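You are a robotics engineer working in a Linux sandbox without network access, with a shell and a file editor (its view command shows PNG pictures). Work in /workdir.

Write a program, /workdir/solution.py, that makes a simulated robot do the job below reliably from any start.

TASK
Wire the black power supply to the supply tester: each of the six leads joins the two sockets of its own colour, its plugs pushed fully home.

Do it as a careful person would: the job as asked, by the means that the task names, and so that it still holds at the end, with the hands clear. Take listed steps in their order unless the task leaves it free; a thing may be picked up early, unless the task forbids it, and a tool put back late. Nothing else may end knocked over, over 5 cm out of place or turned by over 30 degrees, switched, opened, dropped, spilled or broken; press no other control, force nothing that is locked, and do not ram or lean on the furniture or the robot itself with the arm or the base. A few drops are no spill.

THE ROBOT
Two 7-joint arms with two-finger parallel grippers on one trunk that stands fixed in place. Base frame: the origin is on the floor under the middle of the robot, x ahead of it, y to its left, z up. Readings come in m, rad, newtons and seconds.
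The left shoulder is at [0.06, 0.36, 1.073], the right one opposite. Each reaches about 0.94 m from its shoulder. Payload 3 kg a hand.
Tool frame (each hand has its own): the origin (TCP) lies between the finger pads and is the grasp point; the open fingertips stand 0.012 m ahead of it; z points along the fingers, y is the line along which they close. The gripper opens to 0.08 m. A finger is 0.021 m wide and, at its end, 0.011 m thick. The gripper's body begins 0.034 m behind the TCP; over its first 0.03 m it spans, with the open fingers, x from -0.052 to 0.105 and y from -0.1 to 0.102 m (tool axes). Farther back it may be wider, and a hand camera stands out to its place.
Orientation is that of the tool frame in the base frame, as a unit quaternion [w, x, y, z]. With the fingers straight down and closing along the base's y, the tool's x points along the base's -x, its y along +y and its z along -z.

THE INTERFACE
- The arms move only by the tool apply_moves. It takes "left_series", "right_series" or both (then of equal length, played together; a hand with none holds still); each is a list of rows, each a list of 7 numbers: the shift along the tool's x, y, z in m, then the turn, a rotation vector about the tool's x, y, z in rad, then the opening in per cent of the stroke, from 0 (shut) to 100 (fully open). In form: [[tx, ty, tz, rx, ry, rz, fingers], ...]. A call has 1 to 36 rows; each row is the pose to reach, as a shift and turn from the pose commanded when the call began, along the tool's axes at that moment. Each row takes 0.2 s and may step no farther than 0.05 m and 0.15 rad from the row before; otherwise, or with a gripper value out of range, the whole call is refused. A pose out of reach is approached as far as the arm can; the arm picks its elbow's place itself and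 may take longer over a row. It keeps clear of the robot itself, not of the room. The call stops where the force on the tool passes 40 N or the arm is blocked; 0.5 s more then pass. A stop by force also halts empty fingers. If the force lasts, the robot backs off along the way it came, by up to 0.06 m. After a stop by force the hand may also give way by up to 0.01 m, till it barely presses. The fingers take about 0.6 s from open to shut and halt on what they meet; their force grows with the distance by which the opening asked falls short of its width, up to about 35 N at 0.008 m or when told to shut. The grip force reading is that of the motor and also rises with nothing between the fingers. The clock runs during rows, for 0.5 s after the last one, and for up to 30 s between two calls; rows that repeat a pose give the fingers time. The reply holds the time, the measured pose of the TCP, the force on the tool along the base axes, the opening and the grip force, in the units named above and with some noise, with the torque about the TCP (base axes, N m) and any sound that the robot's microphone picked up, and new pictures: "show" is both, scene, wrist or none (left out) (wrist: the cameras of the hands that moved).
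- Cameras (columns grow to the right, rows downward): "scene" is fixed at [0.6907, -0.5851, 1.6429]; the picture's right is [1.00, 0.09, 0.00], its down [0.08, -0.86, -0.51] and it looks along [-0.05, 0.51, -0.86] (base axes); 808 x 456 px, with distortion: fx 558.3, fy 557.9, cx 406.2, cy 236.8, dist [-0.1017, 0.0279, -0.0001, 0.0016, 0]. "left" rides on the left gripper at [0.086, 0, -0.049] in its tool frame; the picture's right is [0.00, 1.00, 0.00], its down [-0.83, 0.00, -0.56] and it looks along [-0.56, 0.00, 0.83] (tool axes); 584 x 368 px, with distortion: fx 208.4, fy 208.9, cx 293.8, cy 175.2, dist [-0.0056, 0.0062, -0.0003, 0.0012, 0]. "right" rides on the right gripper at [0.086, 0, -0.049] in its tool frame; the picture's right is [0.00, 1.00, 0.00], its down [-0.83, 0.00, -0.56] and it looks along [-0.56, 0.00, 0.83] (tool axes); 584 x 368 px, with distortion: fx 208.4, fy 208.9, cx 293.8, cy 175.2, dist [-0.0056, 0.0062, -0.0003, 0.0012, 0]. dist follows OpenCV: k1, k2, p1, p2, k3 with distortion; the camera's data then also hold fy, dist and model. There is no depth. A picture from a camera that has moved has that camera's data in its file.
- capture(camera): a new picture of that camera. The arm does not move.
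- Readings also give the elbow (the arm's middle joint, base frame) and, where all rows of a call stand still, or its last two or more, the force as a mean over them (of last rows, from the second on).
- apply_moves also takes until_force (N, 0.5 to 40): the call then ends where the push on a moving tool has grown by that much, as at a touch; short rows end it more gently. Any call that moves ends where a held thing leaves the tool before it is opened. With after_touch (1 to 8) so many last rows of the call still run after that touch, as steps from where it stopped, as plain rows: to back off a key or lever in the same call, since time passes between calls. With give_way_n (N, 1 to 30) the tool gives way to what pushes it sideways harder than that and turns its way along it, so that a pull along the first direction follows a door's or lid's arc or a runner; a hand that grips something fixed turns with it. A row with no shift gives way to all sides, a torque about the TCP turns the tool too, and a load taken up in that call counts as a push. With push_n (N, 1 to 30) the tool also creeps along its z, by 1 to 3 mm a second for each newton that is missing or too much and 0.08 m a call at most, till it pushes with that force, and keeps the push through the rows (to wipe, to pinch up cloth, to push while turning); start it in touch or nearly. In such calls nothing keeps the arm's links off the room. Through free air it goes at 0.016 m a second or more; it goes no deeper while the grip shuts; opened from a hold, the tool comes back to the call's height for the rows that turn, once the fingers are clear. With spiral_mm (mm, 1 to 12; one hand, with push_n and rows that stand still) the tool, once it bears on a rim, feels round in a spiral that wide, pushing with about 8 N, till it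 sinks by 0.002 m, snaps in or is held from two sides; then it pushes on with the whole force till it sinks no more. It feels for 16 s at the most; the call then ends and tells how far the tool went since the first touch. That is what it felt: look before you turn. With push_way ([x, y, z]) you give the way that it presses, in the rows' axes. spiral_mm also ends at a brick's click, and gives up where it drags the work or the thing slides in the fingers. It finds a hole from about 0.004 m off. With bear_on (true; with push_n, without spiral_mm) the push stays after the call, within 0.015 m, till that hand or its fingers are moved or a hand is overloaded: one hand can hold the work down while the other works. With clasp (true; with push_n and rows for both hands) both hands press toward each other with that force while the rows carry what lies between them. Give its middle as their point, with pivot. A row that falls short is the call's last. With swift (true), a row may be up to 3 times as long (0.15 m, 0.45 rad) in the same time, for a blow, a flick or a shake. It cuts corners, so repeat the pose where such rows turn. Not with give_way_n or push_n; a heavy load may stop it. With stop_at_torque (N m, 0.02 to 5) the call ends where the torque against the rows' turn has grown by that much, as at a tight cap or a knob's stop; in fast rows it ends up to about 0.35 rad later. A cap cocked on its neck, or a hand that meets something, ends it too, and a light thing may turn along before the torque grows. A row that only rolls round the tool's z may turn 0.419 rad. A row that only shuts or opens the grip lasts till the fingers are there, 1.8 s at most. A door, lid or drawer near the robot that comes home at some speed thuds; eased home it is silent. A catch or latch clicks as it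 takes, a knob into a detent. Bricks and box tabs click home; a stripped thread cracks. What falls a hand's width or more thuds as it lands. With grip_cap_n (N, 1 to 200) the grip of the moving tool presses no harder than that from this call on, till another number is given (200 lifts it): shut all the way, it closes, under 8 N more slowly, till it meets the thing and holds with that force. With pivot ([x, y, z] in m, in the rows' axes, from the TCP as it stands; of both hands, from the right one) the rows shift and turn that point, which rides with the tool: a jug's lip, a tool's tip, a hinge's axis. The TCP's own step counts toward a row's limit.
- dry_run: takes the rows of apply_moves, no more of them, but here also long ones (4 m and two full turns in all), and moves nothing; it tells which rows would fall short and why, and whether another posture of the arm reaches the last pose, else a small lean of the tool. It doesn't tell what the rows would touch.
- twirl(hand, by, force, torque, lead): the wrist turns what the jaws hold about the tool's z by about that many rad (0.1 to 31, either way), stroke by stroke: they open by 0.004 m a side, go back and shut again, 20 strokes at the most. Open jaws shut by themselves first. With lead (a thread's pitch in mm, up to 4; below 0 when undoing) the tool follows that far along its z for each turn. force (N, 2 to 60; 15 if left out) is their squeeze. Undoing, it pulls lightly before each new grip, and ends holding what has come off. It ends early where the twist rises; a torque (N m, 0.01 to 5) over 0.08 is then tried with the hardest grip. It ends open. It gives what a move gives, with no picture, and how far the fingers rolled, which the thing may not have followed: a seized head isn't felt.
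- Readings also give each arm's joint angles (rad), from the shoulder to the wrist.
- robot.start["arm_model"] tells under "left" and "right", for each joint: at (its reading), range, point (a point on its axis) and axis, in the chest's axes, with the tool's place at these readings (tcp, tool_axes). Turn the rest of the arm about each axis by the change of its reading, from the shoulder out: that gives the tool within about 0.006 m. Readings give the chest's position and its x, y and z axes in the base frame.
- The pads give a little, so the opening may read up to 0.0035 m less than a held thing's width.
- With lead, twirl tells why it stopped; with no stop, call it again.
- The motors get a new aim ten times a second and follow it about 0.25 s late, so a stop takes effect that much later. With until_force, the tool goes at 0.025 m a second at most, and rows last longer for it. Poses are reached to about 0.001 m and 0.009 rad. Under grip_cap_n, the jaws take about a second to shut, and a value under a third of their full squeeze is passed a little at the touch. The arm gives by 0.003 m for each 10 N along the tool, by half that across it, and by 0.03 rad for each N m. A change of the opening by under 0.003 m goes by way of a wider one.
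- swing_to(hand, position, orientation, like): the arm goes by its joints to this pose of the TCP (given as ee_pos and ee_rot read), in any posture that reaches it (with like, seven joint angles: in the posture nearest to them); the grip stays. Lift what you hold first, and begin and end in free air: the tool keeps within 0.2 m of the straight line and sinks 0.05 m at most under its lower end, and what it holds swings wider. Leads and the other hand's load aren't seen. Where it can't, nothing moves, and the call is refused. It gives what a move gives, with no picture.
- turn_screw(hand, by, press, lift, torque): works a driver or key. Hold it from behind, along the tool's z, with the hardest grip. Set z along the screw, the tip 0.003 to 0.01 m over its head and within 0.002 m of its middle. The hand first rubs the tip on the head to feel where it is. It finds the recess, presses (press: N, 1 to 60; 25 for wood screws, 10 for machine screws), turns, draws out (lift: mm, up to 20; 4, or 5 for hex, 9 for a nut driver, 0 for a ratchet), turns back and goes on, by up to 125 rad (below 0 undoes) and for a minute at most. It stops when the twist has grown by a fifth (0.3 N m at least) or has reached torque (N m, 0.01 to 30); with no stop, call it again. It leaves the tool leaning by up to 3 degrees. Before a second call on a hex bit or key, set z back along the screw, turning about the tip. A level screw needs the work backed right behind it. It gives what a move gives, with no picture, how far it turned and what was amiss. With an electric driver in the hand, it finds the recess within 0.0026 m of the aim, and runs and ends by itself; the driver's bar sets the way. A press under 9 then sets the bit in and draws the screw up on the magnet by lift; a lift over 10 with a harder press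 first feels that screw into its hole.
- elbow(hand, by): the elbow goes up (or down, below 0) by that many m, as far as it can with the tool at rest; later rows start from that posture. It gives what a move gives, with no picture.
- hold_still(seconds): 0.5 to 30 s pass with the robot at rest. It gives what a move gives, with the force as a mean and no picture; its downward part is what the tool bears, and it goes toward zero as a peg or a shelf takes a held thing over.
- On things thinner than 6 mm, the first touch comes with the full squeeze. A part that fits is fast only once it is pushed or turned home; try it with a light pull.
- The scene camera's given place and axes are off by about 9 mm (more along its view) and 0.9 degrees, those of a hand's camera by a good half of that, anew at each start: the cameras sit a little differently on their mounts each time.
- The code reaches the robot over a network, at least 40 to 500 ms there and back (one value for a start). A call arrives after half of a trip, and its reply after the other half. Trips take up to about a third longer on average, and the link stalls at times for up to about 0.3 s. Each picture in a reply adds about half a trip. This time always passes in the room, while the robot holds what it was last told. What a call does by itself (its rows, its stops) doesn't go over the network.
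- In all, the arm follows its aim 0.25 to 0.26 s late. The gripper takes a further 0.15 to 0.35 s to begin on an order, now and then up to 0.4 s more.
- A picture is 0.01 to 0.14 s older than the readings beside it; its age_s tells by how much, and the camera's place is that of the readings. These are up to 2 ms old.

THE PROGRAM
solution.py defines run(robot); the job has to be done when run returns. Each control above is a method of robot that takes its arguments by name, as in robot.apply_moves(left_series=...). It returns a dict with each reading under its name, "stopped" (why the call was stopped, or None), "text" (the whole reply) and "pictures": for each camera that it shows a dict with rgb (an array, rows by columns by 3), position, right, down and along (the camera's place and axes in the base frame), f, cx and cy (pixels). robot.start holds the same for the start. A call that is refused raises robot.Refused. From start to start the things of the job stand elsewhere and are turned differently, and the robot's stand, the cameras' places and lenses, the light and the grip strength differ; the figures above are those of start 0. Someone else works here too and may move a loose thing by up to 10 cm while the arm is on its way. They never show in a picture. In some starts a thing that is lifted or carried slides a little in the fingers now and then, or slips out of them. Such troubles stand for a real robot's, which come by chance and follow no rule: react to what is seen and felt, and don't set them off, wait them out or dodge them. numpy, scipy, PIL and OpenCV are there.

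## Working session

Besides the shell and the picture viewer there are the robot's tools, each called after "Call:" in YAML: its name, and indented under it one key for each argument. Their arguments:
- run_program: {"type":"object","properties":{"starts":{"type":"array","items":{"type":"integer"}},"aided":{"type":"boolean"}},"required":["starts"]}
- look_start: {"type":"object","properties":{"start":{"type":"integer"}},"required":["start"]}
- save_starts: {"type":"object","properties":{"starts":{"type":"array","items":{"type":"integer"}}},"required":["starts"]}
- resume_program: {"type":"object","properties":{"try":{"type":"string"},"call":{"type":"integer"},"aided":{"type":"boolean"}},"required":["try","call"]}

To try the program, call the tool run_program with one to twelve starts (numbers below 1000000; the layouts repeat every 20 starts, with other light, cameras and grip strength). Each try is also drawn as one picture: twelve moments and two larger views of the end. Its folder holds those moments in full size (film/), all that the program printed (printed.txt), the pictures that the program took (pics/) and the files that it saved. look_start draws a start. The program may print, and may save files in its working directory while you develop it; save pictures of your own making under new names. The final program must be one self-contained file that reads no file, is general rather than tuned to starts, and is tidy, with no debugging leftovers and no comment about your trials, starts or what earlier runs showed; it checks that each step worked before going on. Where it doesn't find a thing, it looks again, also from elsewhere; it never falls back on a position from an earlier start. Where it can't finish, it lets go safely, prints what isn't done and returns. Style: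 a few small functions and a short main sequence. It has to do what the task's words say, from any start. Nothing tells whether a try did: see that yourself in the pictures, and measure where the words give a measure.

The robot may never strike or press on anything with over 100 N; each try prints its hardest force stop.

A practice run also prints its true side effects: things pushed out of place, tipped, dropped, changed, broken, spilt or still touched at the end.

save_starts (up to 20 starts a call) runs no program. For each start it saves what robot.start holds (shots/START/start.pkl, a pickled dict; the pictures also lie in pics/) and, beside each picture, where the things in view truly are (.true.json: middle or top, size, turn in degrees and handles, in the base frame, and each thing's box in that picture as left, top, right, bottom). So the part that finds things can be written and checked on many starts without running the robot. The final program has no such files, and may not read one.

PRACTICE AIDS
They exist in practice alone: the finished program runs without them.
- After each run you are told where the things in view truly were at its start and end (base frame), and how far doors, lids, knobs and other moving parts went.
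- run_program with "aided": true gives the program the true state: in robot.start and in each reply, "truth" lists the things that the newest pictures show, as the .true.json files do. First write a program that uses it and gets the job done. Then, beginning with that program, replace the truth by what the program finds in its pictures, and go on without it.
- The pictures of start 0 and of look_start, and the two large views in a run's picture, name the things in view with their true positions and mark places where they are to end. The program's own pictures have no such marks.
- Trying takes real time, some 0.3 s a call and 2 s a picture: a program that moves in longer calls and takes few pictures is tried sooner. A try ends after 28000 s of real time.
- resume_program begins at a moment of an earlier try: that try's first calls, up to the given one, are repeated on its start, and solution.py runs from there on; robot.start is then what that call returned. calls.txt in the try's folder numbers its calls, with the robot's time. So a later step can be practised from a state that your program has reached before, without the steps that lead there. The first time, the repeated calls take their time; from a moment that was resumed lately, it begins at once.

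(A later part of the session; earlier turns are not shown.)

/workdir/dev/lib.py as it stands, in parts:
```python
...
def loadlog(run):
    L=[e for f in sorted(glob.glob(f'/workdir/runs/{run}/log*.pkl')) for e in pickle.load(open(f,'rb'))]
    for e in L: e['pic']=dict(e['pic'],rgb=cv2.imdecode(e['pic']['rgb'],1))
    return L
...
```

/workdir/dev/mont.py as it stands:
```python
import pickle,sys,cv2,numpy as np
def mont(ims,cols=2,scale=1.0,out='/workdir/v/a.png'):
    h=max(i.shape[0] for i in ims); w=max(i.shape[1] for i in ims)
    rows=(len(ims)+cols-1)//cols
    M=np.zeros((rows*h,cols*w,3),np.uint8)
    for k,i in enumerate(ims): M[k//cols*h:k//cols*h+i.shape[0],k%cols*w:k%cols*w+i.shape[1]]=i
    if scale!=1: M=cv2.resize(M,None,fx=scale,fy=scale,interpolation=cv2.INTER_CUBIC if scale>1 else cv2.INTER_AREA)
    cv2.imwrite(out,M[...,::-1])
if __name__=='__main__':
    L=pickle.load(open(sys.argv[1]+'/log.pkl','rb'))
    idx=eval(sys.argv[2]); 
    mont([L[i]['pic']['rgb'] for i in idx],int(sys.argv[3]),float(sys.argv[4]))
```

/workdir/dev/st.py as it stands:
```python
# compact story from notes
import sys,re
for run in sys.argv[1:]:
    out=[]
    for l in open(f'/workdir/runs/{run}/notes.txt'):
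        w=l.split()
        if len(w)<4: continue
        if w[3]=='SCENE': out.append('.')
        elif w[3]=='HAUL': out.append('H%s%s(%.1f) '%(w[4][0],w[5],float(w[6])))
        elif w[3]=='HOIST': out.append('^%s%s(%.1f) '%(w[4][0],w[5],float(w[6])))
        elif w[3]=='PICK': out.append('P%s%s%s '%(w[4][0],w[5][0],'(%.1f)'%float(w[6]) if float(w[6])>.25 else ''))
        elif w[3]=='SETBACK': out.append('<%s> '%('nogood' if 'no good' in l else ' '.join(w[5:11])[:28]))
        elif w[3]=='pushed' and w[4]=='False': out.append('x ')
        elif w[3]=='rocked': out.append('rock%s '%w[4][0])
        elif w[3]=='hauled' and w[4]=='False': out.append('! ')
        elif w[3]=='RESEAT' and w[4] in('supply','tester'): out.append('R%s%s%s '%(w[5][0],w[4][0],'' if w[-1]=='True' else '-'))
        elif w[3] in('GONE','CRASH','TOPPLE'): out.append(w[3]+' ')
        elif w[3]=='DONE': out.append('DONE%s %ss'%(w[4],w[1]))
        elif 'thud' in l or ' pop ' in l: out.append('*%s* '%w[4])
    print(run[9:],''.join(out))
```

Call:
run_program:
  starts: [80,84,85,86,87,90,91,93,94,95,96,97]

```text
start 80: the program ran to its end; ended at 1565 s after 668 calls; force stops 0; side effects: none; picture: runs/027_start80/film.png
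truly, at the start (base frame, m): white lead middle [0.411, 0.011, 0.744]; white plug middle [0.492, 0.112, 0.747], turned -54.0 degrees; white plug middle [0.533, 0.056, 0.747], turned -54.0 degrees; red lead middle [0.491, -0.114, 0.745]; red plug middle [0.549, -0.003, 0.747], turned -36.0 degrees; red plug middle [0.57, -0.021, 0.748], turned -29.0 degrees; blue lead middle [0.533, -0.125, 0.745]; blue plug middle [0.636, -0.053, 0.747], turned -64.0 degrees; blue plug middle [0.648, -0.089, 0.747], turned -61.0 degrees; purple lead middle [0.671, -0.201, 0.743]; purple plug middle [0.725, -0.088, 0.747], turned -36.0 degrees; purple plug middle [0.763, -0.116, 0.747], turned -36.0 degrees; yellow lead middle [0.739, -0.285, 0.743]; yellow plug middle [0.789, -0.171, 0.747], turned -34.0 degrees; yellow plug middle [0.826, -0.196, 0.747], turned -34.0 degrees; green lead middle [0.817, -0.351, 0.743]
truly, at the end (base frame, m): white lead middle [0.55, -0.023, 0.755]; white plug middle [0.569, 0.127, 0.766], turned -42.0 degrees; white plug middle [0.696, -0.004, 0.775], turned -44.0 degrees; red lead middle [0.634, -0.061, 0.79]; red plug middle [0.601, 0.097, 0.806], turned -45.0 degrees; red plug middle [0.797, -0.102, 0.776], turned -44.0 degrees; blue lead middle [0.594, -0.058, 0.757]; blue plug middle [0.61, 0.088, 0.766], turned -44.0 degrees; blue plug middle [0.737, -0.043, 0.776], turned -45.0 degrees; purple lead middle [0.685, -0.109, 0.775]; purple plug middle [0.635, 0.063, 0.806], turned -45.0 degrees; purple plug middle [0.858, -0.16, 0.776], turned -44.0 degrees; yellow lead middle [0.613, -0.028, 0.785]; yellow plug middle [0.767, -0.073, 0.776], turned -45.0 degrees; yellow plug middle [0.567, 0.131, 0.806], turned -44.0 degrees; green lead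 middle [0.661, -0.105, 0.76]

start 84: the program ran to its end; ended at 2119 s after 863 calls; force stops 1, the hardest at 40 N; side effects: none; picture: runs/027_start84/film.png
truly, at the start (base frame, m): white lead middle [0.352, -0.055, 0.744]; white plug middle [0.432, 0.048, 0.747], turned -53.0 degrees; white plug middle [0.473, -0.008, 0.747], turned -53.0 degrees; red lead middle [0.416, -0.181, 0.743]; red plug middle [0.504, -0.091, 0.747], turned -55.0 degrees; red plug middle [0.531, -0.13, 0.747], turned -55.0 degrees; blue lead middle [0.537, -0.21, 0.743]; blue plug middle [0.61, -0.111, 0.747], turned -46.0 degrees; blue plug middle [0.638, -0.139, 0.747], turned -46.0 degrees; purple lead middle [0.606, -0.306, 0.743]; purple plug middle [0.651, -0.189, 0.747], turned -32.0 degrees; purple plug middle [0.692, -0.215, 0.747], turned -32.0 degrees; yellow lead middle [0.803, -0.344, 0.75]; yellow plug middle [0.855, -0.234, 0.748], turned -32.0 degrees; yellow plug middle [0.892, -0.257, 0.747], turned -32.0 degrees; green lead middle [0.756, -0.416, 0.743]
truly, at the end (base frame, m): white lead middle [0.466, -0.08, 0.755]; white plug middle [0.488, 0.067, 0.766], turned -42.0 degrees; white plug middle [0.611, -0.056, 0.775], turned -48.0 degrees; red lead middle [0.55, -0.125, 0.791]; red plug middle [0.707, -0.16, 0.776], turned -48.0 degrees; red plug middle [0.52, 0.036, 0.806], turned -45.0 degrees; blue lead middle [0.507, -0.116, 0.757]; blue plug middle [0.529, 0.028, 0.766], turned -44.0 degrees; blue plug middle [0.65, -0.098, 0.776], turned -48.0 degrees; purple lead middle [0.593, -0.171, 0.774]; purple plug middle [0.554, 0.002, 0.806], turned -45.0 degrees; purple plug middle [0.763, -0.222, 0.776], turned -48.0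 degrees; yellow lead middle [0.509, -0.097, 0.777]; yellow plug middle [0.486, 0.07, 0.806], turned -45.0 degrees; yellow plug middle [0.678, -0.129, 0.776], turned -48.0 degrees; green lead middle [0.569, -0.162, 0.759]

start 85: the program ran to its end; ended at 3316 s after 1134 calls; force stops 1, the hardest at 40 N; side effects: none; picture: runs/027_start85/film.png
truly, at the start (base frame, m): white lead middle [0.365, -0.036, 0.744]; white plug middle [0.451, 0.062, 0.747], turned -57.0 degrees; white plug middle [0.489, 0.004, 0.747], turned -57.0 degrees; red lead middle [0.408, -0.164, 0.743]; red plug middle [0.5, -0.079, 0.747], turned -58.0 degrees; red plug middle [0.525, -0.119, 0.747], turned -58.0 degrees; blue lead middle [0.527, -0.223, 0.743]; blue plug middle [0.59, -0.117, 0.747], turned -40.0 degrees; blue plug middle [0.621, -0.142, 0.747], turned -40.0 degrees; purple lead middle [0.591, -0.288, 0.745]; purple plug middle [0.648, -0.173, 0.747], turned -36.0 degrees; purple plug middle [0.681, -0.207, 0.747], turned -36.0 degrees; yellow lead middle [0.61, -0.353, 0.745]; yellow plug middle [0.7, -0.273, 0.748], turned -59.0 degrees; yellow plug middle [0.726, -0.301, 0.747], turned -57.0 degrees; green lead middle [0.685, -0.466, 0.743]
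truly, at the end (base frame, m): white lead middle [0.473, -0.087, 0.757]; white plug middle [0.494, 0.062, 0.766], turned -44.0 degrees; white plug middle [0.622, -0.07, 0.775], turned -47.0 degrees; red lead middle [0.435, -0.181, 0.743]; red plug middle [0.525, -0.091, 0.747], turned -56.0 degrees; red plug middle [0.56, -0.155, 0.747], turned -69.0 degrees; blue lead middle [0.518, -0.126, 0.76]; blue plug middle [0.535, 0.021, 0.766], turned -40.0 degrees; blue plug middle [0.662, -0.11, 0.776], turned -47.0 degrees; purple lead middle [0.504, -0.144, 0.772]; purple plug middle [0.558, -0.006, 0.804], turned -42.0 degrees; purple plug middle [0.455, -0.201, 0.753], turned 157.0 degrees; yellow lead middle [0.526, -0.103, 0.779]; yellow plug middle [0.692, -0.14, 0.776], turned -47.0 degrees; yellow plug middle [0.492, 0.064, 0.806], turned -44.0 degrees; green lead middle [0.554, -0.357, 0.758]

start 86: the program ran to its end; ended at 2268 s after 938 calls; force stops 0; side effects: none; picture: runs/027_start86/film.png
truly, at the start (base frame, m): white lead middle [0.435, -0.02, 0.744]; white plug middle [0.475, 0.103, 0.747], turned -33.0 degrees; white plug middle [0.532, 0.065, 0.747], turned -33.0 degrees; red lead middle [0.51, -0.085, 0.745]; red plug middle [0.575, 0.025, 0.747], turned -38.0 degrees; red plug middle [0.599, -0.004, 0.747], turned -37.0 degrees; blue lead middle [0.532, -0.144, 0.745]; blue plug middle [0.627, -0.078, 0.748], turned -68.0 degrees; blue plug middle [0.648, -0.09, 0.747], turned -60.0 degrees; purple lead middle [0.638, -0.229, 0.743]; purple plug middle [0.695, -0.117, 0.747], turned -38.0 degrees; purple plug middle [0.732, -0.146, 0.747], turned -38.0 degrees; yellow lead middle [0.707, -0.297, 0.743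]; yellow plug middle [0.765, -0.187, 0.747], turned -38.0 degrees; yellow plug middle [0.799, -0.214, 0.747], turned -38.0 degrees; green lead middle [0.796, -0.346, 0.743]
truly, at the end (base frame, m): white lead middle [0.543, -0.014, 0.755]; white plug middle [0.564, 0.133, 0.766], turned -45.0 degrees; white plug middle [0.692, 0.002, 0.775], turned -49.0 degrees; red lead middle [0.615, -0.067, 0.783]; red plug middle [0.596, 0.101, 0.806], turned -44.0 degrees; red plug middle [0.786, -0.104, 0.776], turned -49.0 degrees; blue lead middle [0.578, -0.033, 0.756]; blue plug middle [0.605, 0.093, 0.766], turned -44.0 degrees; blue plug middle [0.73, -0.041, 0.776], turned -49.0 degrees; purple lead middle [0.671, -0.107, 0.774]; purple plug middle [0.63, 0.068, 0.806], turned -45.0 degrees; purple plug middle [0.841, -0.167, 0.776], turned -50.0 degrees; yellow lead middle [0.598, -0.026, 0.784]; yellow plug middle [0.756, -0.071, 0.777], turned -55.0 degrees; yellow plug middle [0.563, 0.134, 0.807], turned -42.0 degrees; green lead middle [0.651, -0.103, 0.758]

start 87: the program ran to its end; ended at 1425 s after 649 calls; force stops 0; side effects: none; picture: runs/027_start87/film.png
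truly, at the start (base frame, m): white lead middle [0.367, -0.08, 0.744]; white plug middle [0.415, 0.041, 0.747], turned -37.0 degrees; white plug middle [0.47, -0.001, 0.747], turned -37.0 degrees; red lead middle [0.499, -0.163, 0.743]; red plug middle [0.523, -0.04, 0.747], turned -22.0 degrees; red plug middle [0.556, -0.054, 0.747], turned -17.0 degrees; blue lead middle [0.56, -0.171, 0.745]; blue plug middle [0.636, -0.074, 0.747], turned -46.0 degrees; blue plug middle [0.657, -0.096, 0.747], turned -44.0 degrees; purple lead middle [0.601, -0.256, 0.743]; purple plug middle [0.685, -0.163, 0.747], turned -53.0 degrees; purple plug middle [0.713, -0.2, 0.747], turned -53.0 degrees; yellow lead middle [0.803, -0.239, 0.743]; yellow plug middle [0.916, -0.195, 0.747], turned -72.0 degrees; yellow plug middle [0.929, -0.237, 0.747], turned -72.0 degrees; green lead middle [0.728, -0.382, 0.743]
truly, at the end (base frame, m): white lead middle [0.511, -0.052, 0.754]; white plug middle [0.529, 0.098, 0.766], turned -44.0 degrees; white plug middle [0.657, -0.032, 0.775], turned -46.0 degrees; red lead middle [0.593, -0.104, 0.773]; red plug middle [0.561, 0.066, 0.806], turned -45.0 degrees; red plug middle [0.756, -0.132, 0.776], turned -47.0 degrees; blue lead middle [0.553, -0.087, 0.757]; blue plug middle [0.57, 0.057, 0.766], turned -43.0 degrees; blue plug middle [0.697, -0.072, 0.776], turned -47.0 degrees; purple lead middle [0.642, -0.139, 0.773]; purple plug middle [0.595, 0.032, 0.806], turned -45.0 degrees; purple plug middle [0.815, -0.192, 0.776], turned -46.0 degrees; yellow lead middle [0.564, -0.061, 0.785]; yellow plug middle [0.727, -0.102, 0.776], turned -47.0 degrees; yellow plug middle [0.527, 0.1, 0.806], turned -45.0 degrees; green lead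 middle [0.621, -0.136, 0.758]

start 90: the program ran to its end; ended at 1371 s after 617 calls; force stops 0; side effects: none; picture: runs/027_start90/film.png
truly, at the start (base frame, m): white lead middle [0.392, -0.113, 0.744]; white plug middle [0.462, -0.004, 0.747], turned -48.0 degrees; white plug middle [0.508, -0.055, 0.747], turned -48.0 degrees; red lead middle [0.556, -0.186, 0.743]; red plug middle [0.569, -0.069, 0.747], turned -24.0 degrees; red plug middle [0.609, -0.068, 0.747], turned -15.0 degrees; blue lead middle [0.568, -0.255, 0.745]; blue plug middle [0.635, -0.149, 0.748], turned -42.0 degrees; blue plug middle [0.671, -0.187, 0.747], turned -45.0 degrees; purple lead middle [0.656, -0.271, 0.743]; purple plug middle [0.725, -0.166, 0.747], turned -44.0 degrees; purple plug middle [0.759, -0.199, 0.747], turned -44.0 degrees; yellow lead middle [0.635, -0.336, 0.745]; yellow plug middle [0.705, -0.233, 0.747], turned -45.0 degrees; yellow plug middle [0.737, -0.264, 0.747], turned -44.0 degrees; green lead middle [0.749, -0.371, 0.743]
truly, at the end (base frame, m): white lead middle [0.545, -0.088, 0.756]; white plug middle [0.57, 0.057, 0.766], turned -45.0 degrees; white plug middle [0.693, -0.07, 0.775], turned -51.0 degrees; red lead middle [0.618, -0.139, 0.776]; red plug middle [0.602, 0.025, 0.805], turned -45.0 degrees; red plug middle [0.788, -0.176, 0.776], turned -49.0 degrees; blue lead middle [0.588, -0.125, 0.758]; blue plug middle [0.611, 0.016, 0.766], turned -44.0 degrees; blue plug middle [0.732, -0.113, 0.776], turned -49.0 degrees; purple lead middle [0.673, -0.183, 0.773]; purple plug middle [0.636, -0.009, 0.806], turned -44.0 degrees; purple plug middle [0.843, -0.239, 0.776], turned -49.0 degrees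; yellow lead middle [0.604, -0.114, 0.775]; yellow plug middle [0.76, -0.144, 0.776], turned -51.0 degrees; yellow plug middle [0.568, 0.058, 0.806], turned -42.0 degrees; green lead middle [0.669, -0.16, 0.764]

start 91: the program ran to its end; ended at 2286 s after 970 calls; force stops 0; side effects: none; picture: runs/027_start91/film.png
truly, at the start (base frame, m): white lead middle [0.395, -0.094, 0.744]; white plug middle [0.477, 0.006, 0.747], turned -55.0 degrees; white plug middle [0.517, -0.051, 0.747], turned -55.0 degrees; red lead middle [0.507, -0.17, 0.743]; red plug middle [0.581, -0.068, 0.747], turned -47.0 degrees; red plug middle [0.613, -0.103, 0.747], turned -47.0 degrees; blue lead middle [0.581, -0.256, 0.745]; blue plug middle [0.646, -0.147, 0.747], turned -36.0 degrees; blue plug middle [0.656, -0.165, 0.748], turned -30.0 degrees; purple lead middle [0.641, -0.273, 0.745]; purple plug middle [0.723, -0.186, 0.747], turned -55.0 degrees; purple plug middle [0.757, -0.216, 0.747], turned -55.0 degrees; yellow lead middle [0.714, -0.333, 0.743]; yellow plug middle [0.794, -0.238, 0.747], turned -50.0 degrees; yellow plug middle [0.822, -0.271, 0.747], turned -50.0 degrees; green lead middle [0.725, -0.409, 0.743]
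truly, at the end (base frame, m): white lead middle [0.532, -0.074, 0.755]; white plug middle [0.554, 0.073, 0.766], turned -44.0 degrees; white plug middle [0.68, -0.056, 0.775], turned -49.0 degrees; red lead middle [0.614, -0.123, 0.783]; red plug middle [0.777, -0.159, 0.776], turned -47.0 degrees; red plug middle [0.586, 0.042, 0.806], turned -45.0 degrees; blue lead middle [0.577, -0.114, 0.756]; blue plug middle [0.594, 0.032, 0.766], turned -41.0 degrees; blue plug middle [0.72, -0.098, 0.776], turned -48.0 degrees; purple lead middle [0.671, -0.17, 0.779]; purple plug middle [0.834, -0.221, 0.776], turned 132.0 degrees; purple plug middle [0.619, 0.008, 0.806], turned 136.0 degrees; yellow lead middle [0.589, -0.097, 0.78]; yellow plug middle [0.748, -0.128, 0.776], turned -50.0 degrees; yellow plug middle [0.552, 0.072, 0.806], turned -35.0 degrees; green lead middle [0.659, -0.16, 0.761]

start 93: the program ran to its end; ended at 1742 s after 738 calls; force stops 0; side effects: none; picture: runs/027_start93/film.png
truly, at the start (base frame, m): white lead middle [0.364, 0.126, 0.744]; white plug middle [0.288, 0.23, 0.747], turned 21.0 degrees; white plug middle [0.352, 0.255, 0.747], turned 21.0 degrees; red lead middle [0.41, 0.223, 0.743]; red plug middle [0.375, 0.346, 0.747], turned -5.0 degrees; red plug middle [0.422, 0.342, 0.747], turned -5.0 degrees; blue lead middle [0.514, 0.212, 0.743]; blue plug middle [0.473, 0.329, 0.747], turned 11.0 degrees; blue plug middle [0.512, 0.336, 0.747], turned 10.0 degrees; purple lead middle [0.587, 0.186, 0.743]; purple plug middle [0.581, 0.312, 0.747], turned -9.0 degrees; purple plug middle [0.628, 0.304, 0.747], turned -9.0 degrees; yellow lead middle [0.694, 0.179, 0.743]; yellow plug middle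 [0.673, 0.302, 0.747], turned -1.0 degrees; yellow plug middle [0.717, 0.301, 0.747], turned -1.0 degrees; green lead middle [0.833, 0.272, 0.743]
truly, at the end (base frame, m): white lead middle [0.404, 0.269, 0.755]; white plug middle [0.315, 0.393, 0.766], turned 2.0 degrees; white plug middle [0.492, 0.382, 0.775], turned 2.0 degrees; red lead middle [0.5, 0.293, 0.776]; red plug middle [0.36, 0.393, 0.806], turned 0.0 degrees; red plug middle [0.633, 0.388, 0.776], turned 2.0 degrees; blue lead middle [0.462, 0.274, 0.758]; blue plug middle [0.373, 0.393, 0.766], turned 4.0 degrees; blue plug middle [0.549, 0.384, 0.776], turned 2.0 degrees; purple lead middle [0.563, 0.305, 0.775]; purple plug middle [0.717, 0.392, 0.776], turned 2.0 degrees; yellow lead middle [0.452, 0.306, 0.786]; yellow plug middle [0.591, 0.386, 0.776], turned 2.0 degrees; yellow plug middle [0.312, 0.393, 0.806], turned 1.0 degrees; green lead middle [0.54, 0.291, 0.761]; green plug middle [0.414, 0.393, 0.766], turned 4.0 degrees

start 94: the program ran to its end; ended at 2098 s after 862 calls; force stops 0; side effects: none; picture: runs/027_start94/film.png
truly, at the start (base frame, m): white lead middle [0.37, -0.088, 0.744]; white plug middle [0.451, 0.013, 0.747], turned -54.0 degrees; white plug middle [0.492, -0.043, 0.747], turned -54.0 degrees; red lead middle [0.481, -0.253, 0.743]; red plug middle [0.523, -0.135, 0.747], turned -31.0 degrees; red plug middle [0.564, -0.159, 0.747], turned -31.0 degrees; blue lead middle [0.527, -0.204, 0.75]; blue plug middle [0.615, -0.124, 0.748], turned -54.0 degrees; blue plug middle [0.639, -0.156, 0.747], turned -54.0 degrees; purple lead middle [0.579, -0.309, 0.743]; purple plug middle [0.669, -0.221, 0.747], turned -57.0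 degrees; purple plug middle [0.695, -0.261, 0.747], turned -57.0 degrees; yellow lead middle [0.697, -0.379, 0.743]; yellow plug middle [0.768, -0.276, 0.747], turned -45.0 degrees; yellow plug middle [0.799, -0.307, 0.747], turned -45.0 degrees; green lead middle [0.813, -0.428, 0.743]
truly, at the end (base frame, m): white lead middle [0.502, -0.114, 0.755]; white plug middle [0.523, 0.033, 0.766], turned -45.0 degrees; white plug middle [0.649, -0.094, 0.775], turned -45.0 degrees; red lead middle [0.584, -0.167, 0.781]; red plug middle [0.556, 0.001, 0.806], turned -45.0 degrees; red plug middle [0.75, -0.193, 0.776], turned -45.0 degrees; blue lead middle [0.549, -0.151, 0.764]; blue plug middle [0.564, -0.008, 0.766], turned -44.0 degrees; blue plug middle [0.69, -0.134, 0.776], turned -46.0 degrees; purple lead middle [0.642, -0.183, 0.785]; purple plug middle [0.807, -0.252, 0.777], turned -50.0 degrees; purple plug middle [0.589, -0.033, 0.806], turned 136.0 degrees; yellow lead middle [0.55, -0.133, 0.778]; yellow plug middle [0.522, 0.035, 0.806], turned -44.0 degrees; yellow plug middle [0.72, -0.164, 0.776], turned -45.0 degrees; green lead middle [0.631, -0.188, 0.762]

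start 95: the program ran to its end; ended at 3296 s after 1348 calls; force stops 0; side effects: none; picture: runs/027_start95/film.png
truly, at the start (base frame, m): white lead middle [0.489, -0.023, 0.745]; white plug middle [0.497, 0.105, 0.747], turned -21.0 degrees; white plug middle [0.564, 0.084, 0.747], turned -19.0 degrees; red lead middle [0.47, -0.099, 0.744]; red plug middle [0.557, -0.008, 0.748], turned -55.0 degrees; red plug middle [0.589, -0.056, 0.747], turned -59.0 degrees; blue lead middle [0.593, -0.133, 0.743]; blue plug middle [0.666, -0.033, 0.747], turned -45.0 degrees; blue plug middle [0.694, -0.061, 0.747], turned -45.0 degrees; purple lead middle [0.633, -0.234, 0.743]; purple plug middle [0.688, -0.121, 0.747], turned -37.0 degrees; purple plug middle [0.726, -0.15, 0.747], turned -37.0 degrees; yellow lead middle [0.722, -0.249, 0.743]; yellow plug middle [0.814, -0.165, 0.747], turned -58.0 degrees; yellow plug middle [0.837, -0.202, 0.747], turned -58.0 degrees; green lead middle [0.813, -0.356, 0.743]
truly, at the end (base frame, m): white lead middle [0.548, -0.018, 0.755]; white plug middle [0.565, 0.133, 0.766], turned -44.0 degrees; white plug middle [0.698, -0.001, 0.775], turned -46.0 degrees; red lead middle [0.716, -0.207, 0.767]; red plug middle [0.588, -0.178, 0.756], turned 52.0 degrees; red plug middle [0.795, -0.103, 0.775], turned 134.0 degrees; blue lead middle [0.589, -0.053, 0.758]; blue plug middle [0.605, 0.093, 0.766], turned -44.0 degrees; blue plug middle [0.737, -0.042, 0.776], turned -49.0 degrees; purple lead middle [0.675, -0.102, 0.784]; purple plug middle [0.631, 0.067, 0.806], turned -44.0 degrees; purple plug middle [0.853, -0.163, 0.776], turned -47.0 degrees; yellow lead middle [0.619, -0.021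, 0.787]; yellow plug middle [0.766, -0.072, 0.776], turned -47.0 degrees; yellow plug middle [0.563, 0.135, 0.806], turned -44.0 degrees; green lead middle [0.664, -0.097, 0.764]

start 96: the program ran to its end; ended at 3238 s after 1444 calls; force stops 0; side effects: none; picture: runs/027_start96/film.png
truly, at the start (base frame, m): white lead middle [0.396, 0.162, 0.744]; white plug middle [0.391, 0.292, 0.747], turned -13.0 degrees; white plug middle [0.458, 0.276, 0.747], turned -13.0 degrees; red lead middle [0.51, 0.223, 0.743]; red plug middle [0.474, 0.343, 0.747], turned -8.0 degrees; red plug middle [0.521, 0.337, 0.747], turned -8.0 degrees; blue lead middle [0.645, 0.204, 0.743]; blue plug middle [0.586, 0.313, 0.747], turned 20.0 degrees; blue plug middle [0.623, 0.326, 0.747], turned 20.0 degrees; purple lead middle [0.74, 0.222, 0.745]; purple plug middle [0.68, 0.331, 0.747], turned 17.0 degrees; purple plug middle [0.722, 0.347, 0.747], turned 19.0 degrees; yellow lead middle [0.797, 0.221, 0.744]; yellow plug middle [0.777, 0.344, 0.747], turned -1.0 degrees; yellow plug middle [0.817, 0.344, 0.747], turned 0.0 degrees; green lead middle [0.869, 0.206, 0.743]
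truly, at the end (base frame, m): white lead middle [0.501, 0.273, 0.756]; white plug middle [0.416, 0.393, 0.766], turned 2.0 degrees; white plug middle [0.589, 0.391, 0.775], turned -4.0 degrees; red lead middle [0.593, 0.303, 0.787]; red plug middle [0.729, 0.382, 0.776], turned -8.0 degrees; red plug middle [0.461, 0.393, 0.806], turned 0.0 degrees; blue lead middle [0.556, 0.276, 0.758]; blue plug middle [0.473, 0.393, 0.766], turned 1.0 degrees; blue plug middle [0.646, 0.388, 0.776], turned -4.0 degrees; purple lead middle [0.526, 0.181, 0.763]; purple plug middle [0.508, 0.393, 0.806], turned 180.0 degrees; purple plug middle [0.523, 0.032, 0.633], turned -7.0 degrees; yellow lead middle [0.737, 0.232, 0.765]; yellow plug middle [0.835, 0.278, 0.75], turned -113.0 degrees; yellow plug middle [0.687, 0.384, 0.777], turned -7.0 degrees; green lead middle [0.628, 0.293, 0.781]

start 97: the program ran to its end; ended at 3244 s after 1429 calls; force stops 0; side effects: none; picture: runs/027_start97/film.png
truly, at the start (base frame, m): white lead middle [0.313, -0.088, 0.744]; white plug middle [0.402, 0.006, 0.747], turned -59.0 degrees; white plug middle [0.438, -0.053, 0.747], turned -59.0 degrees; red lead middle [0.416, -0.208, 0.745]; red plug middle [0.49, -0.107, 0.747], turned -47.0 degrees; red plug middle [0.522, -0.142, 0.747], turned -48.0 degrees; blue lead middle [0.489, -0.171, 0.743]; blue plug middle [0.574, -0.08, 0.747], turned -52.0 degrees; blue plug middle [0.597, -0.112, 0.747], turned -52.0 degrees; purple lead middle [0.619, -0.289, 0.743]; purple plug middle [0.651, -0.168, 0.747], turned -26.0 degrees; purple plug middle [0.694, -0.188, 0.747], turned -26.0 degrees; yellow lead middle [0.644, -0.404, 0.745]; yellow plug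 middle [0.681, -0.283, 0.748], turned -28.0 degrees; yellow plug middle [0.718, -0.306, 0.748], turned -23.0 degrees; green lead middle [0.66, -0.412, 0.745]
truly, at the end (base frame, m): white lead middle [0.473, -0.094, 0.754]; white plug middle [0.492, 0.051, 0.766], turned -37.0 degrees; white plug middle [0.62, -0.068, 0.775], turned -51.0 degrees; red lead middle [0.44, -0.107, 0.777]; red plug middle [0.526, 0.023, 0.806], turned -41.0 degrees; red plug middle [0.329, -0.086, 0.753], turned 138.0 degrees; blue lead middle [0.521, -0.13, 0.756]; blue plug middle [0.535, 0.015, 0.766], turned -39.0 degrees; blue plug middle [0.663, -0.107, 0.776], turned -47.0 degrees; purple lead middle [0.609, -0.18, 0.772]; purple plug middle [0.563, -0.009, 0.806], turned -40.0 degrees; purple plug middle [0.782, -0.226, 0.776], turned -46.0 degrees; yellow lead middle [0.533, -0.107, 0.785]; yellow plug middle [0.693, -0.137, 0.776], turned -46.0 degrees; yellow plug middle [0.49, 0.053, 0.806], turned -36.0 degrees; green lead middle [0.589, -0.177, 0.758]
```

```bash
cd /workdir/dev; python st.py 027_start{80,84,85,86,87,90,91,93,94,95,96,97} | cut -c1-2200
```

```text
80 .Pwt(0.3) .Pws .Pbt(0.6) .^r31(0.6) .Hb12(0.5) <fingers missed the blue cabl> .Hb10(0.5) <blue cable is no longer wher> .Hb17(0.6) .Pbs .Hg10(0.8) .Pgs(0.3) .Pgt ...Hy23(0.3) .Pyt .Pys .Hp25(0.3) .Pps .Ppt .Prs .Prt ..DONE12 1565s
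84 .Pwt .Pws .Hb10(0.4) <left arm was stopped: stoppe> .Hb19(0.4) .Pbs .Pbt .Hg23(0.4) <fingers missed the green cab> .Hg19(0.5) .Hg19(0.8) .^y29(0.7) .^y31(0.6) .Pgs .Pgt ...Hy10(0.8) .Pyt(0.5) .^r29(0.1) .Hy19(0.4) .^r29(0.2) .Pys .<nogood> .Hp23(0.9) .Ppt(0.5) .Hp9(0.2) .Pps .Prt .Prs ..DONE12 2119s
85 .Pwt .Pws .Hb13(0.4) .^p30(0.7) *thud* .^y31(0.4) .^y31(0.6) ..^y31(0.0) .Pbt(0.3) .Pbs .Hg17(0.2) .Pgt .Pgs(0.3) ...Hy11(0.2) .Pyt .Pys .Hp13(0.5) .Hp23(0.3) .Pps .<nogood> .Hp10(1.1) ! .<nogood> GONE .<nogood> .Hg9(0.2) *pop* GONE ..Hg27(0.4) ! ..Pgs <right arm was stopped: stopp> .Pgt(0.3) x x <green plug does not latch in> .^g31(0.4) ! ..^g31(0.4) ! ..^g31(0.4) ! ..Hg19(0.5) *pop* .Pgs <right arm was stopped: stopp> .Pgs(0.3) <right arm was stopped: stopp> .Rbs- .DONE7 3316s
86 .Pwt .^r31(0.7) .Pws .Pbt(0.5) .^r31(0.4) .Hb19(0.5) ! .Pbs .Hg13(0.7) .Hg15(0.3) .Hg12(0.3) .Hg17(0.5) .Pgs .Pgt ...Hy21(0.4) .Hy15(0.6) .Pyt(0.3) x rockF rockT .Pys .Hp8(0.4) .Ppt .Hp9(0.2) .Pps .Hr21(0.3) ! ..Hr31(0.3) ! .Hr31(0.3) .Prt .Prs .Rbt- Ryt- .Rbt *pop* .Ryt- DONE12 2268s
87 .Pwt .Pws .Hb8(0.6) .Pbt .Pbs .Hg8(0.4) .Pgs .Pgt ...Hy25(0.3) .Pyt .Pys .Hp23(0.3) .Pps .Ppt .Hr23(0.4) .Hr12(0.3) .Prt .Prs ..DONE12 1425s
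90 .Pwt(0.3) .Pws .Pbs(0.3) .Pbt .Hg9(0.3) .Pgt .Pgs ...Hy13(0.6) .Pyt(0.3) .Pys .Ppt .Pps .Hr21(0.4) .Prt .Hr12(0.2) .Prs ..Rbt .DONE12 1371s
91 .Pwt(0.3) .Pws .Hb12(0.5) .Pbs(0.4) .^p29(0.7) .^p29(0.5) <fingers missed the purple ca> .^p30(0.5) .Pbt .Hg9(0.3) .Pgt .Pgs ...Hy9(0.3) .Pyt .Pys .<arm can get at the purple> .<nogood> .<arm can get at the purple> .<arm can get at the purple> .Hp23(2.0) ! ..Hp19(0.4) ! *thud* ..Hp15(0.5) .Pps .Hp13(0.2) .^r31(0.0) .Hp9(0.5) .Ppt .Hr9(0.2) .Prt .Prs .Rys- .Rgs- DONE12 2286s
93 .Pwt(0.4) .Pws .Hb13(0.4) .Pbs .Pbt .Hg23(0.6) .Hg29(0.2) .Pgs .Pgt ...Hy19(0.5) .Hy8(0.3) .Pyt(0.3) .Pys <left arm was stopped: stoppe> .<left arm was stopped: stoppe> .Hy10(0.2) .Pys .Hp19(0.3) .Ppt .Hp10(0.2) .Pps .Hr25(0.4) .Prt .Prs ..Rgt .DONE12 1742s
94 .Pwt .Pws .<nogood> .Pbt(0.6) .<nogood> .Hb25(1.2) .Hb19(0.7) .Hb15(0.6) .^p30(0.7) .Hb8(0.4) .Pbs .Hg25(0.3) <fingers missed the green cab> .Hg19(0.4) ! .Pgt .^y29(0.5) .Pgs ...Hy23(0.5) .Pyt(0.3) .^p30(0.7) .Pys .Hp15(0.3) .Pps(0.3) .Ppt x rockF rockT .Hr29(0.3) .Prt .Prs .Rgs- .DONE12 2098s
95 .Pwt(0.4) .^r31(0.5) .Hw9(0.4) .^r31(0.7) .Pws .Hb25(0.7) .Pbs(0.4) .^p31(0.7) .^p31(0.7) .^p31(0.6) .Pbt .Hg31(0.5) .Pgt .Pgs ...Hy21(0.3) .Pyt .Pys .Hp7(0.9) .Hp27(0.4) .Pps .Ppt .Hr19(0.5) ! ..Hr21(0.5) ..Hr19(0.4) .<nogood> .<nogood> .Hr12(1.3) .Prt .Hr19(0.7) .Prs TOPPLE <fingers closed to 0.0146 m o> .<right arm refused a move: it> .Prs <red plug is not where it> .Prs(0.4) <red plug is not where it> .Prs(1.6) TOPPLE <fingers closed to 0.0259 m o> .Prs(0.6) TOPPLE <fingers closed to 0.0247 m o> .Prs(2.5) TOPPLE <fingers closed to 0.0245 m o> .Prs(0.3) TOPPLE <fingers closed to 0.0252 m o> .<nogood> .Prs(2.5) TOPPLE <fingers closed to 0.0254 m o> .Prs(0.6) TOPPLE <fingers closed to 0.0143 m o> .Prs(3.6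) TOPPLE <fingers closed to 0.0255 m o> .Hr9(0.7) .Prs TOPPLE <fingers closed to 0.0264 m o> ..DONE11 3296s
96 .Pwt(0.3) .Pws .Hb13(0.3) .Pbs(0.3) .Pbt .Hg9(0.6) .Pgs .^y31(0.6) *thud* .^y31(0.6) .^y30(0.7) .Pgt ...Hy21(0.7) .Hy21(0.5) .Pyt(0.7) <left arm was stopped: stoppe> .Pyt(0.8) .^p31(0.2) *thud* .^p30(0.6) .^p31(0.5) .Pys <yellow plug is not where it> .Pys TOPPLE <fingers closed to 0.0141 m o> .Hy7(0.6) .Pys(0.3) TOPPLE <fingers closed to 0.0142 m o> .Pys(0.3) TOPPLE <fingers closed to 0.0140 m o> .^r31(0.6) .Hp31(0.6) .Hp15(0.5) .Pps(0.6) TOPPLE <fingers closed to 0.0255 m o> .Pps(0.6) TOPPLE <fingers closed to 0.0265 m o> .Pps(0.7) TOPPLE <fingers closed to 0.0262 m o> .Pps(0.7) TOPPLE <fingers closed to 0.0262 m o> .Hp12(0.9) .Pps(0.7) TOPPLE <fingers closed to 0.0258 m o> .Pps(0.8) TOPPLE <fingers closed to 0.0263 m o> .Pps(0.9) TOPPLE <fingers closed to 0.0253 m o> .Hp10(1.0) .Hr17(0.3) .Prt .Prs(0.4) .Pys(0.3) TOPPLE <fingers closed to 0.0142 m o> .Pys(0.4) TOPPLE <fingers closed to 0.0142 m o> .Pys(0.4) TOPPLE <fingers closed to 0.0141 m o> .Pys(0.5) TOPPLE <fingers closed to 0.0141 m o> .Hy8(0.7) .Pys TOPPLE <fingers closed to 0.0144 m o> .Pys(0.3) <yellow plug is not where it> .Pys(0.6) TOPPLE <fingers closed to 0.0140 m o> .Pys(0.6) TOPPLE <fingers closed to 0.0140 m o> .Hy17(1.1) .Pys(0.3) <left arm was stopped: stoppe> .Hy19(0.9) .Pps(0.6) .<nogood> ..DONE10 3238s
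97 .Pwt .Pws .^r31(0.7) .Hb23(0.4) .Pbs .Pbt .Hg29(0.6) .Hg25(0.4) .<nogood> .Hg12(1.2) .^y29(0.3) .Pgs .Pgt .Rgs ...Hy19(0.3) .Pyt .Pys .Hp21(0.4) .Pps .Ppt .<arm can get at the red> .Prs(0.3) .Hr10(0.5) <fingers missed the red cable> .Prt <red plug is not where it> .Prt <red plug is not where it> .Prt(0.4) <red plug is not where it> .Hr7(0.5) .Prt <red plug is not where it> .Prt(0.3) <red plug is not where it> .Prt(0.4) <red plug is not where it> .Hr10(0.6) .Prt(0.3) <red plug is not where it> .Hr7(0.8) <fingers missed the red cable> .Hr19(0.9) ! .Prt <red plug is not where it> .Prt(0.3) <red plug is not where it> .Prt(0.8) <red plug is not where it> .Hr7(0.9) .<nogood> .Hr7(0.9) .<nogood> .Hr15(0.9) ! .<nogood> .Hr35(1.0) .<nogood> .Hr11(1.1) .<nogood> .Hr13(1.0) .<nogood> .Hr7(1.2) .<nogood> .<nogood> .Hr35(1.4) .<nogood> .Hr11(1.2) <fingers came down on somethi> .Hr7(1.2) ..Rwt- DONE11 3244s
```

```bash
cd /workdir/dev; cat > pk.py <<'E'
# pk.py RUN from_time to_time : pick pictures
from lib import *
ims=[]
for a in sys.argv[1:]:
    run,t0,t1,st=a.split(':'); L=loadlog(run)
    E=[(i,e) for i,e in enumerate(L) if e['time'] and float(t0)<e['time']<float(t1) and ('pick' in e['tag'])][::int(st)]
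    for i,e in E:
        im=e['pic']['rgb'][60:300,140:450].copy(); cv2.putText(im,'%s v%d t%d'%(run[9:],i,e['time']),(5,20),0,0.6,(0,255,255),2); ims.append(im)
mont(ims,6,1.0)
E
for s in 95 96 97; do grep -E "PICK" ../runs/027_start$s/notes.txt | tail -22 | awk '{printf "%s %s%s|", $2,substr($5,1,1),substr($6,1,1)}'; echo; done; python pk.py 027_start95:2300:3300:1 027_start96:1400:3300:2 027_start97:1500:3300:1
```

```text
68 wt|440 ws|604 bs|966 bt|1122 gt|1199 gs|1392 yt|1483 ys|1750 ps|1846 pt|2316 rt|2477 rs|2546 rs|2600 rs|2667 rs|2752 rs|2817 rs|2878 rs|2978 rs|3035 rs|3103 rs|3224 rs|
1417 ys|1522 ys|1565 ys|1829 ps|1886 ps|1937 ps|1990 ps|2097 ps|2153 ps|2209 ps|2385 rt|2462 rs|2536 ys|2582 ys|2636 ys|2688 ys|2788 ys|2834 ys|2868 ys|2917 ys|3010 ys|3131 ps|
65 wt|166 ws|420 bs|507 bt|921 gs|1014 gt|1236 yt|1301 ys|1452 ps|1545 pt|1667 rs|1806 rt|1842 rt|1895 rt|1990 rt|2037 rt|2084 rt|2184 rt|2338 rt|2377 rt|2428 rt|
```

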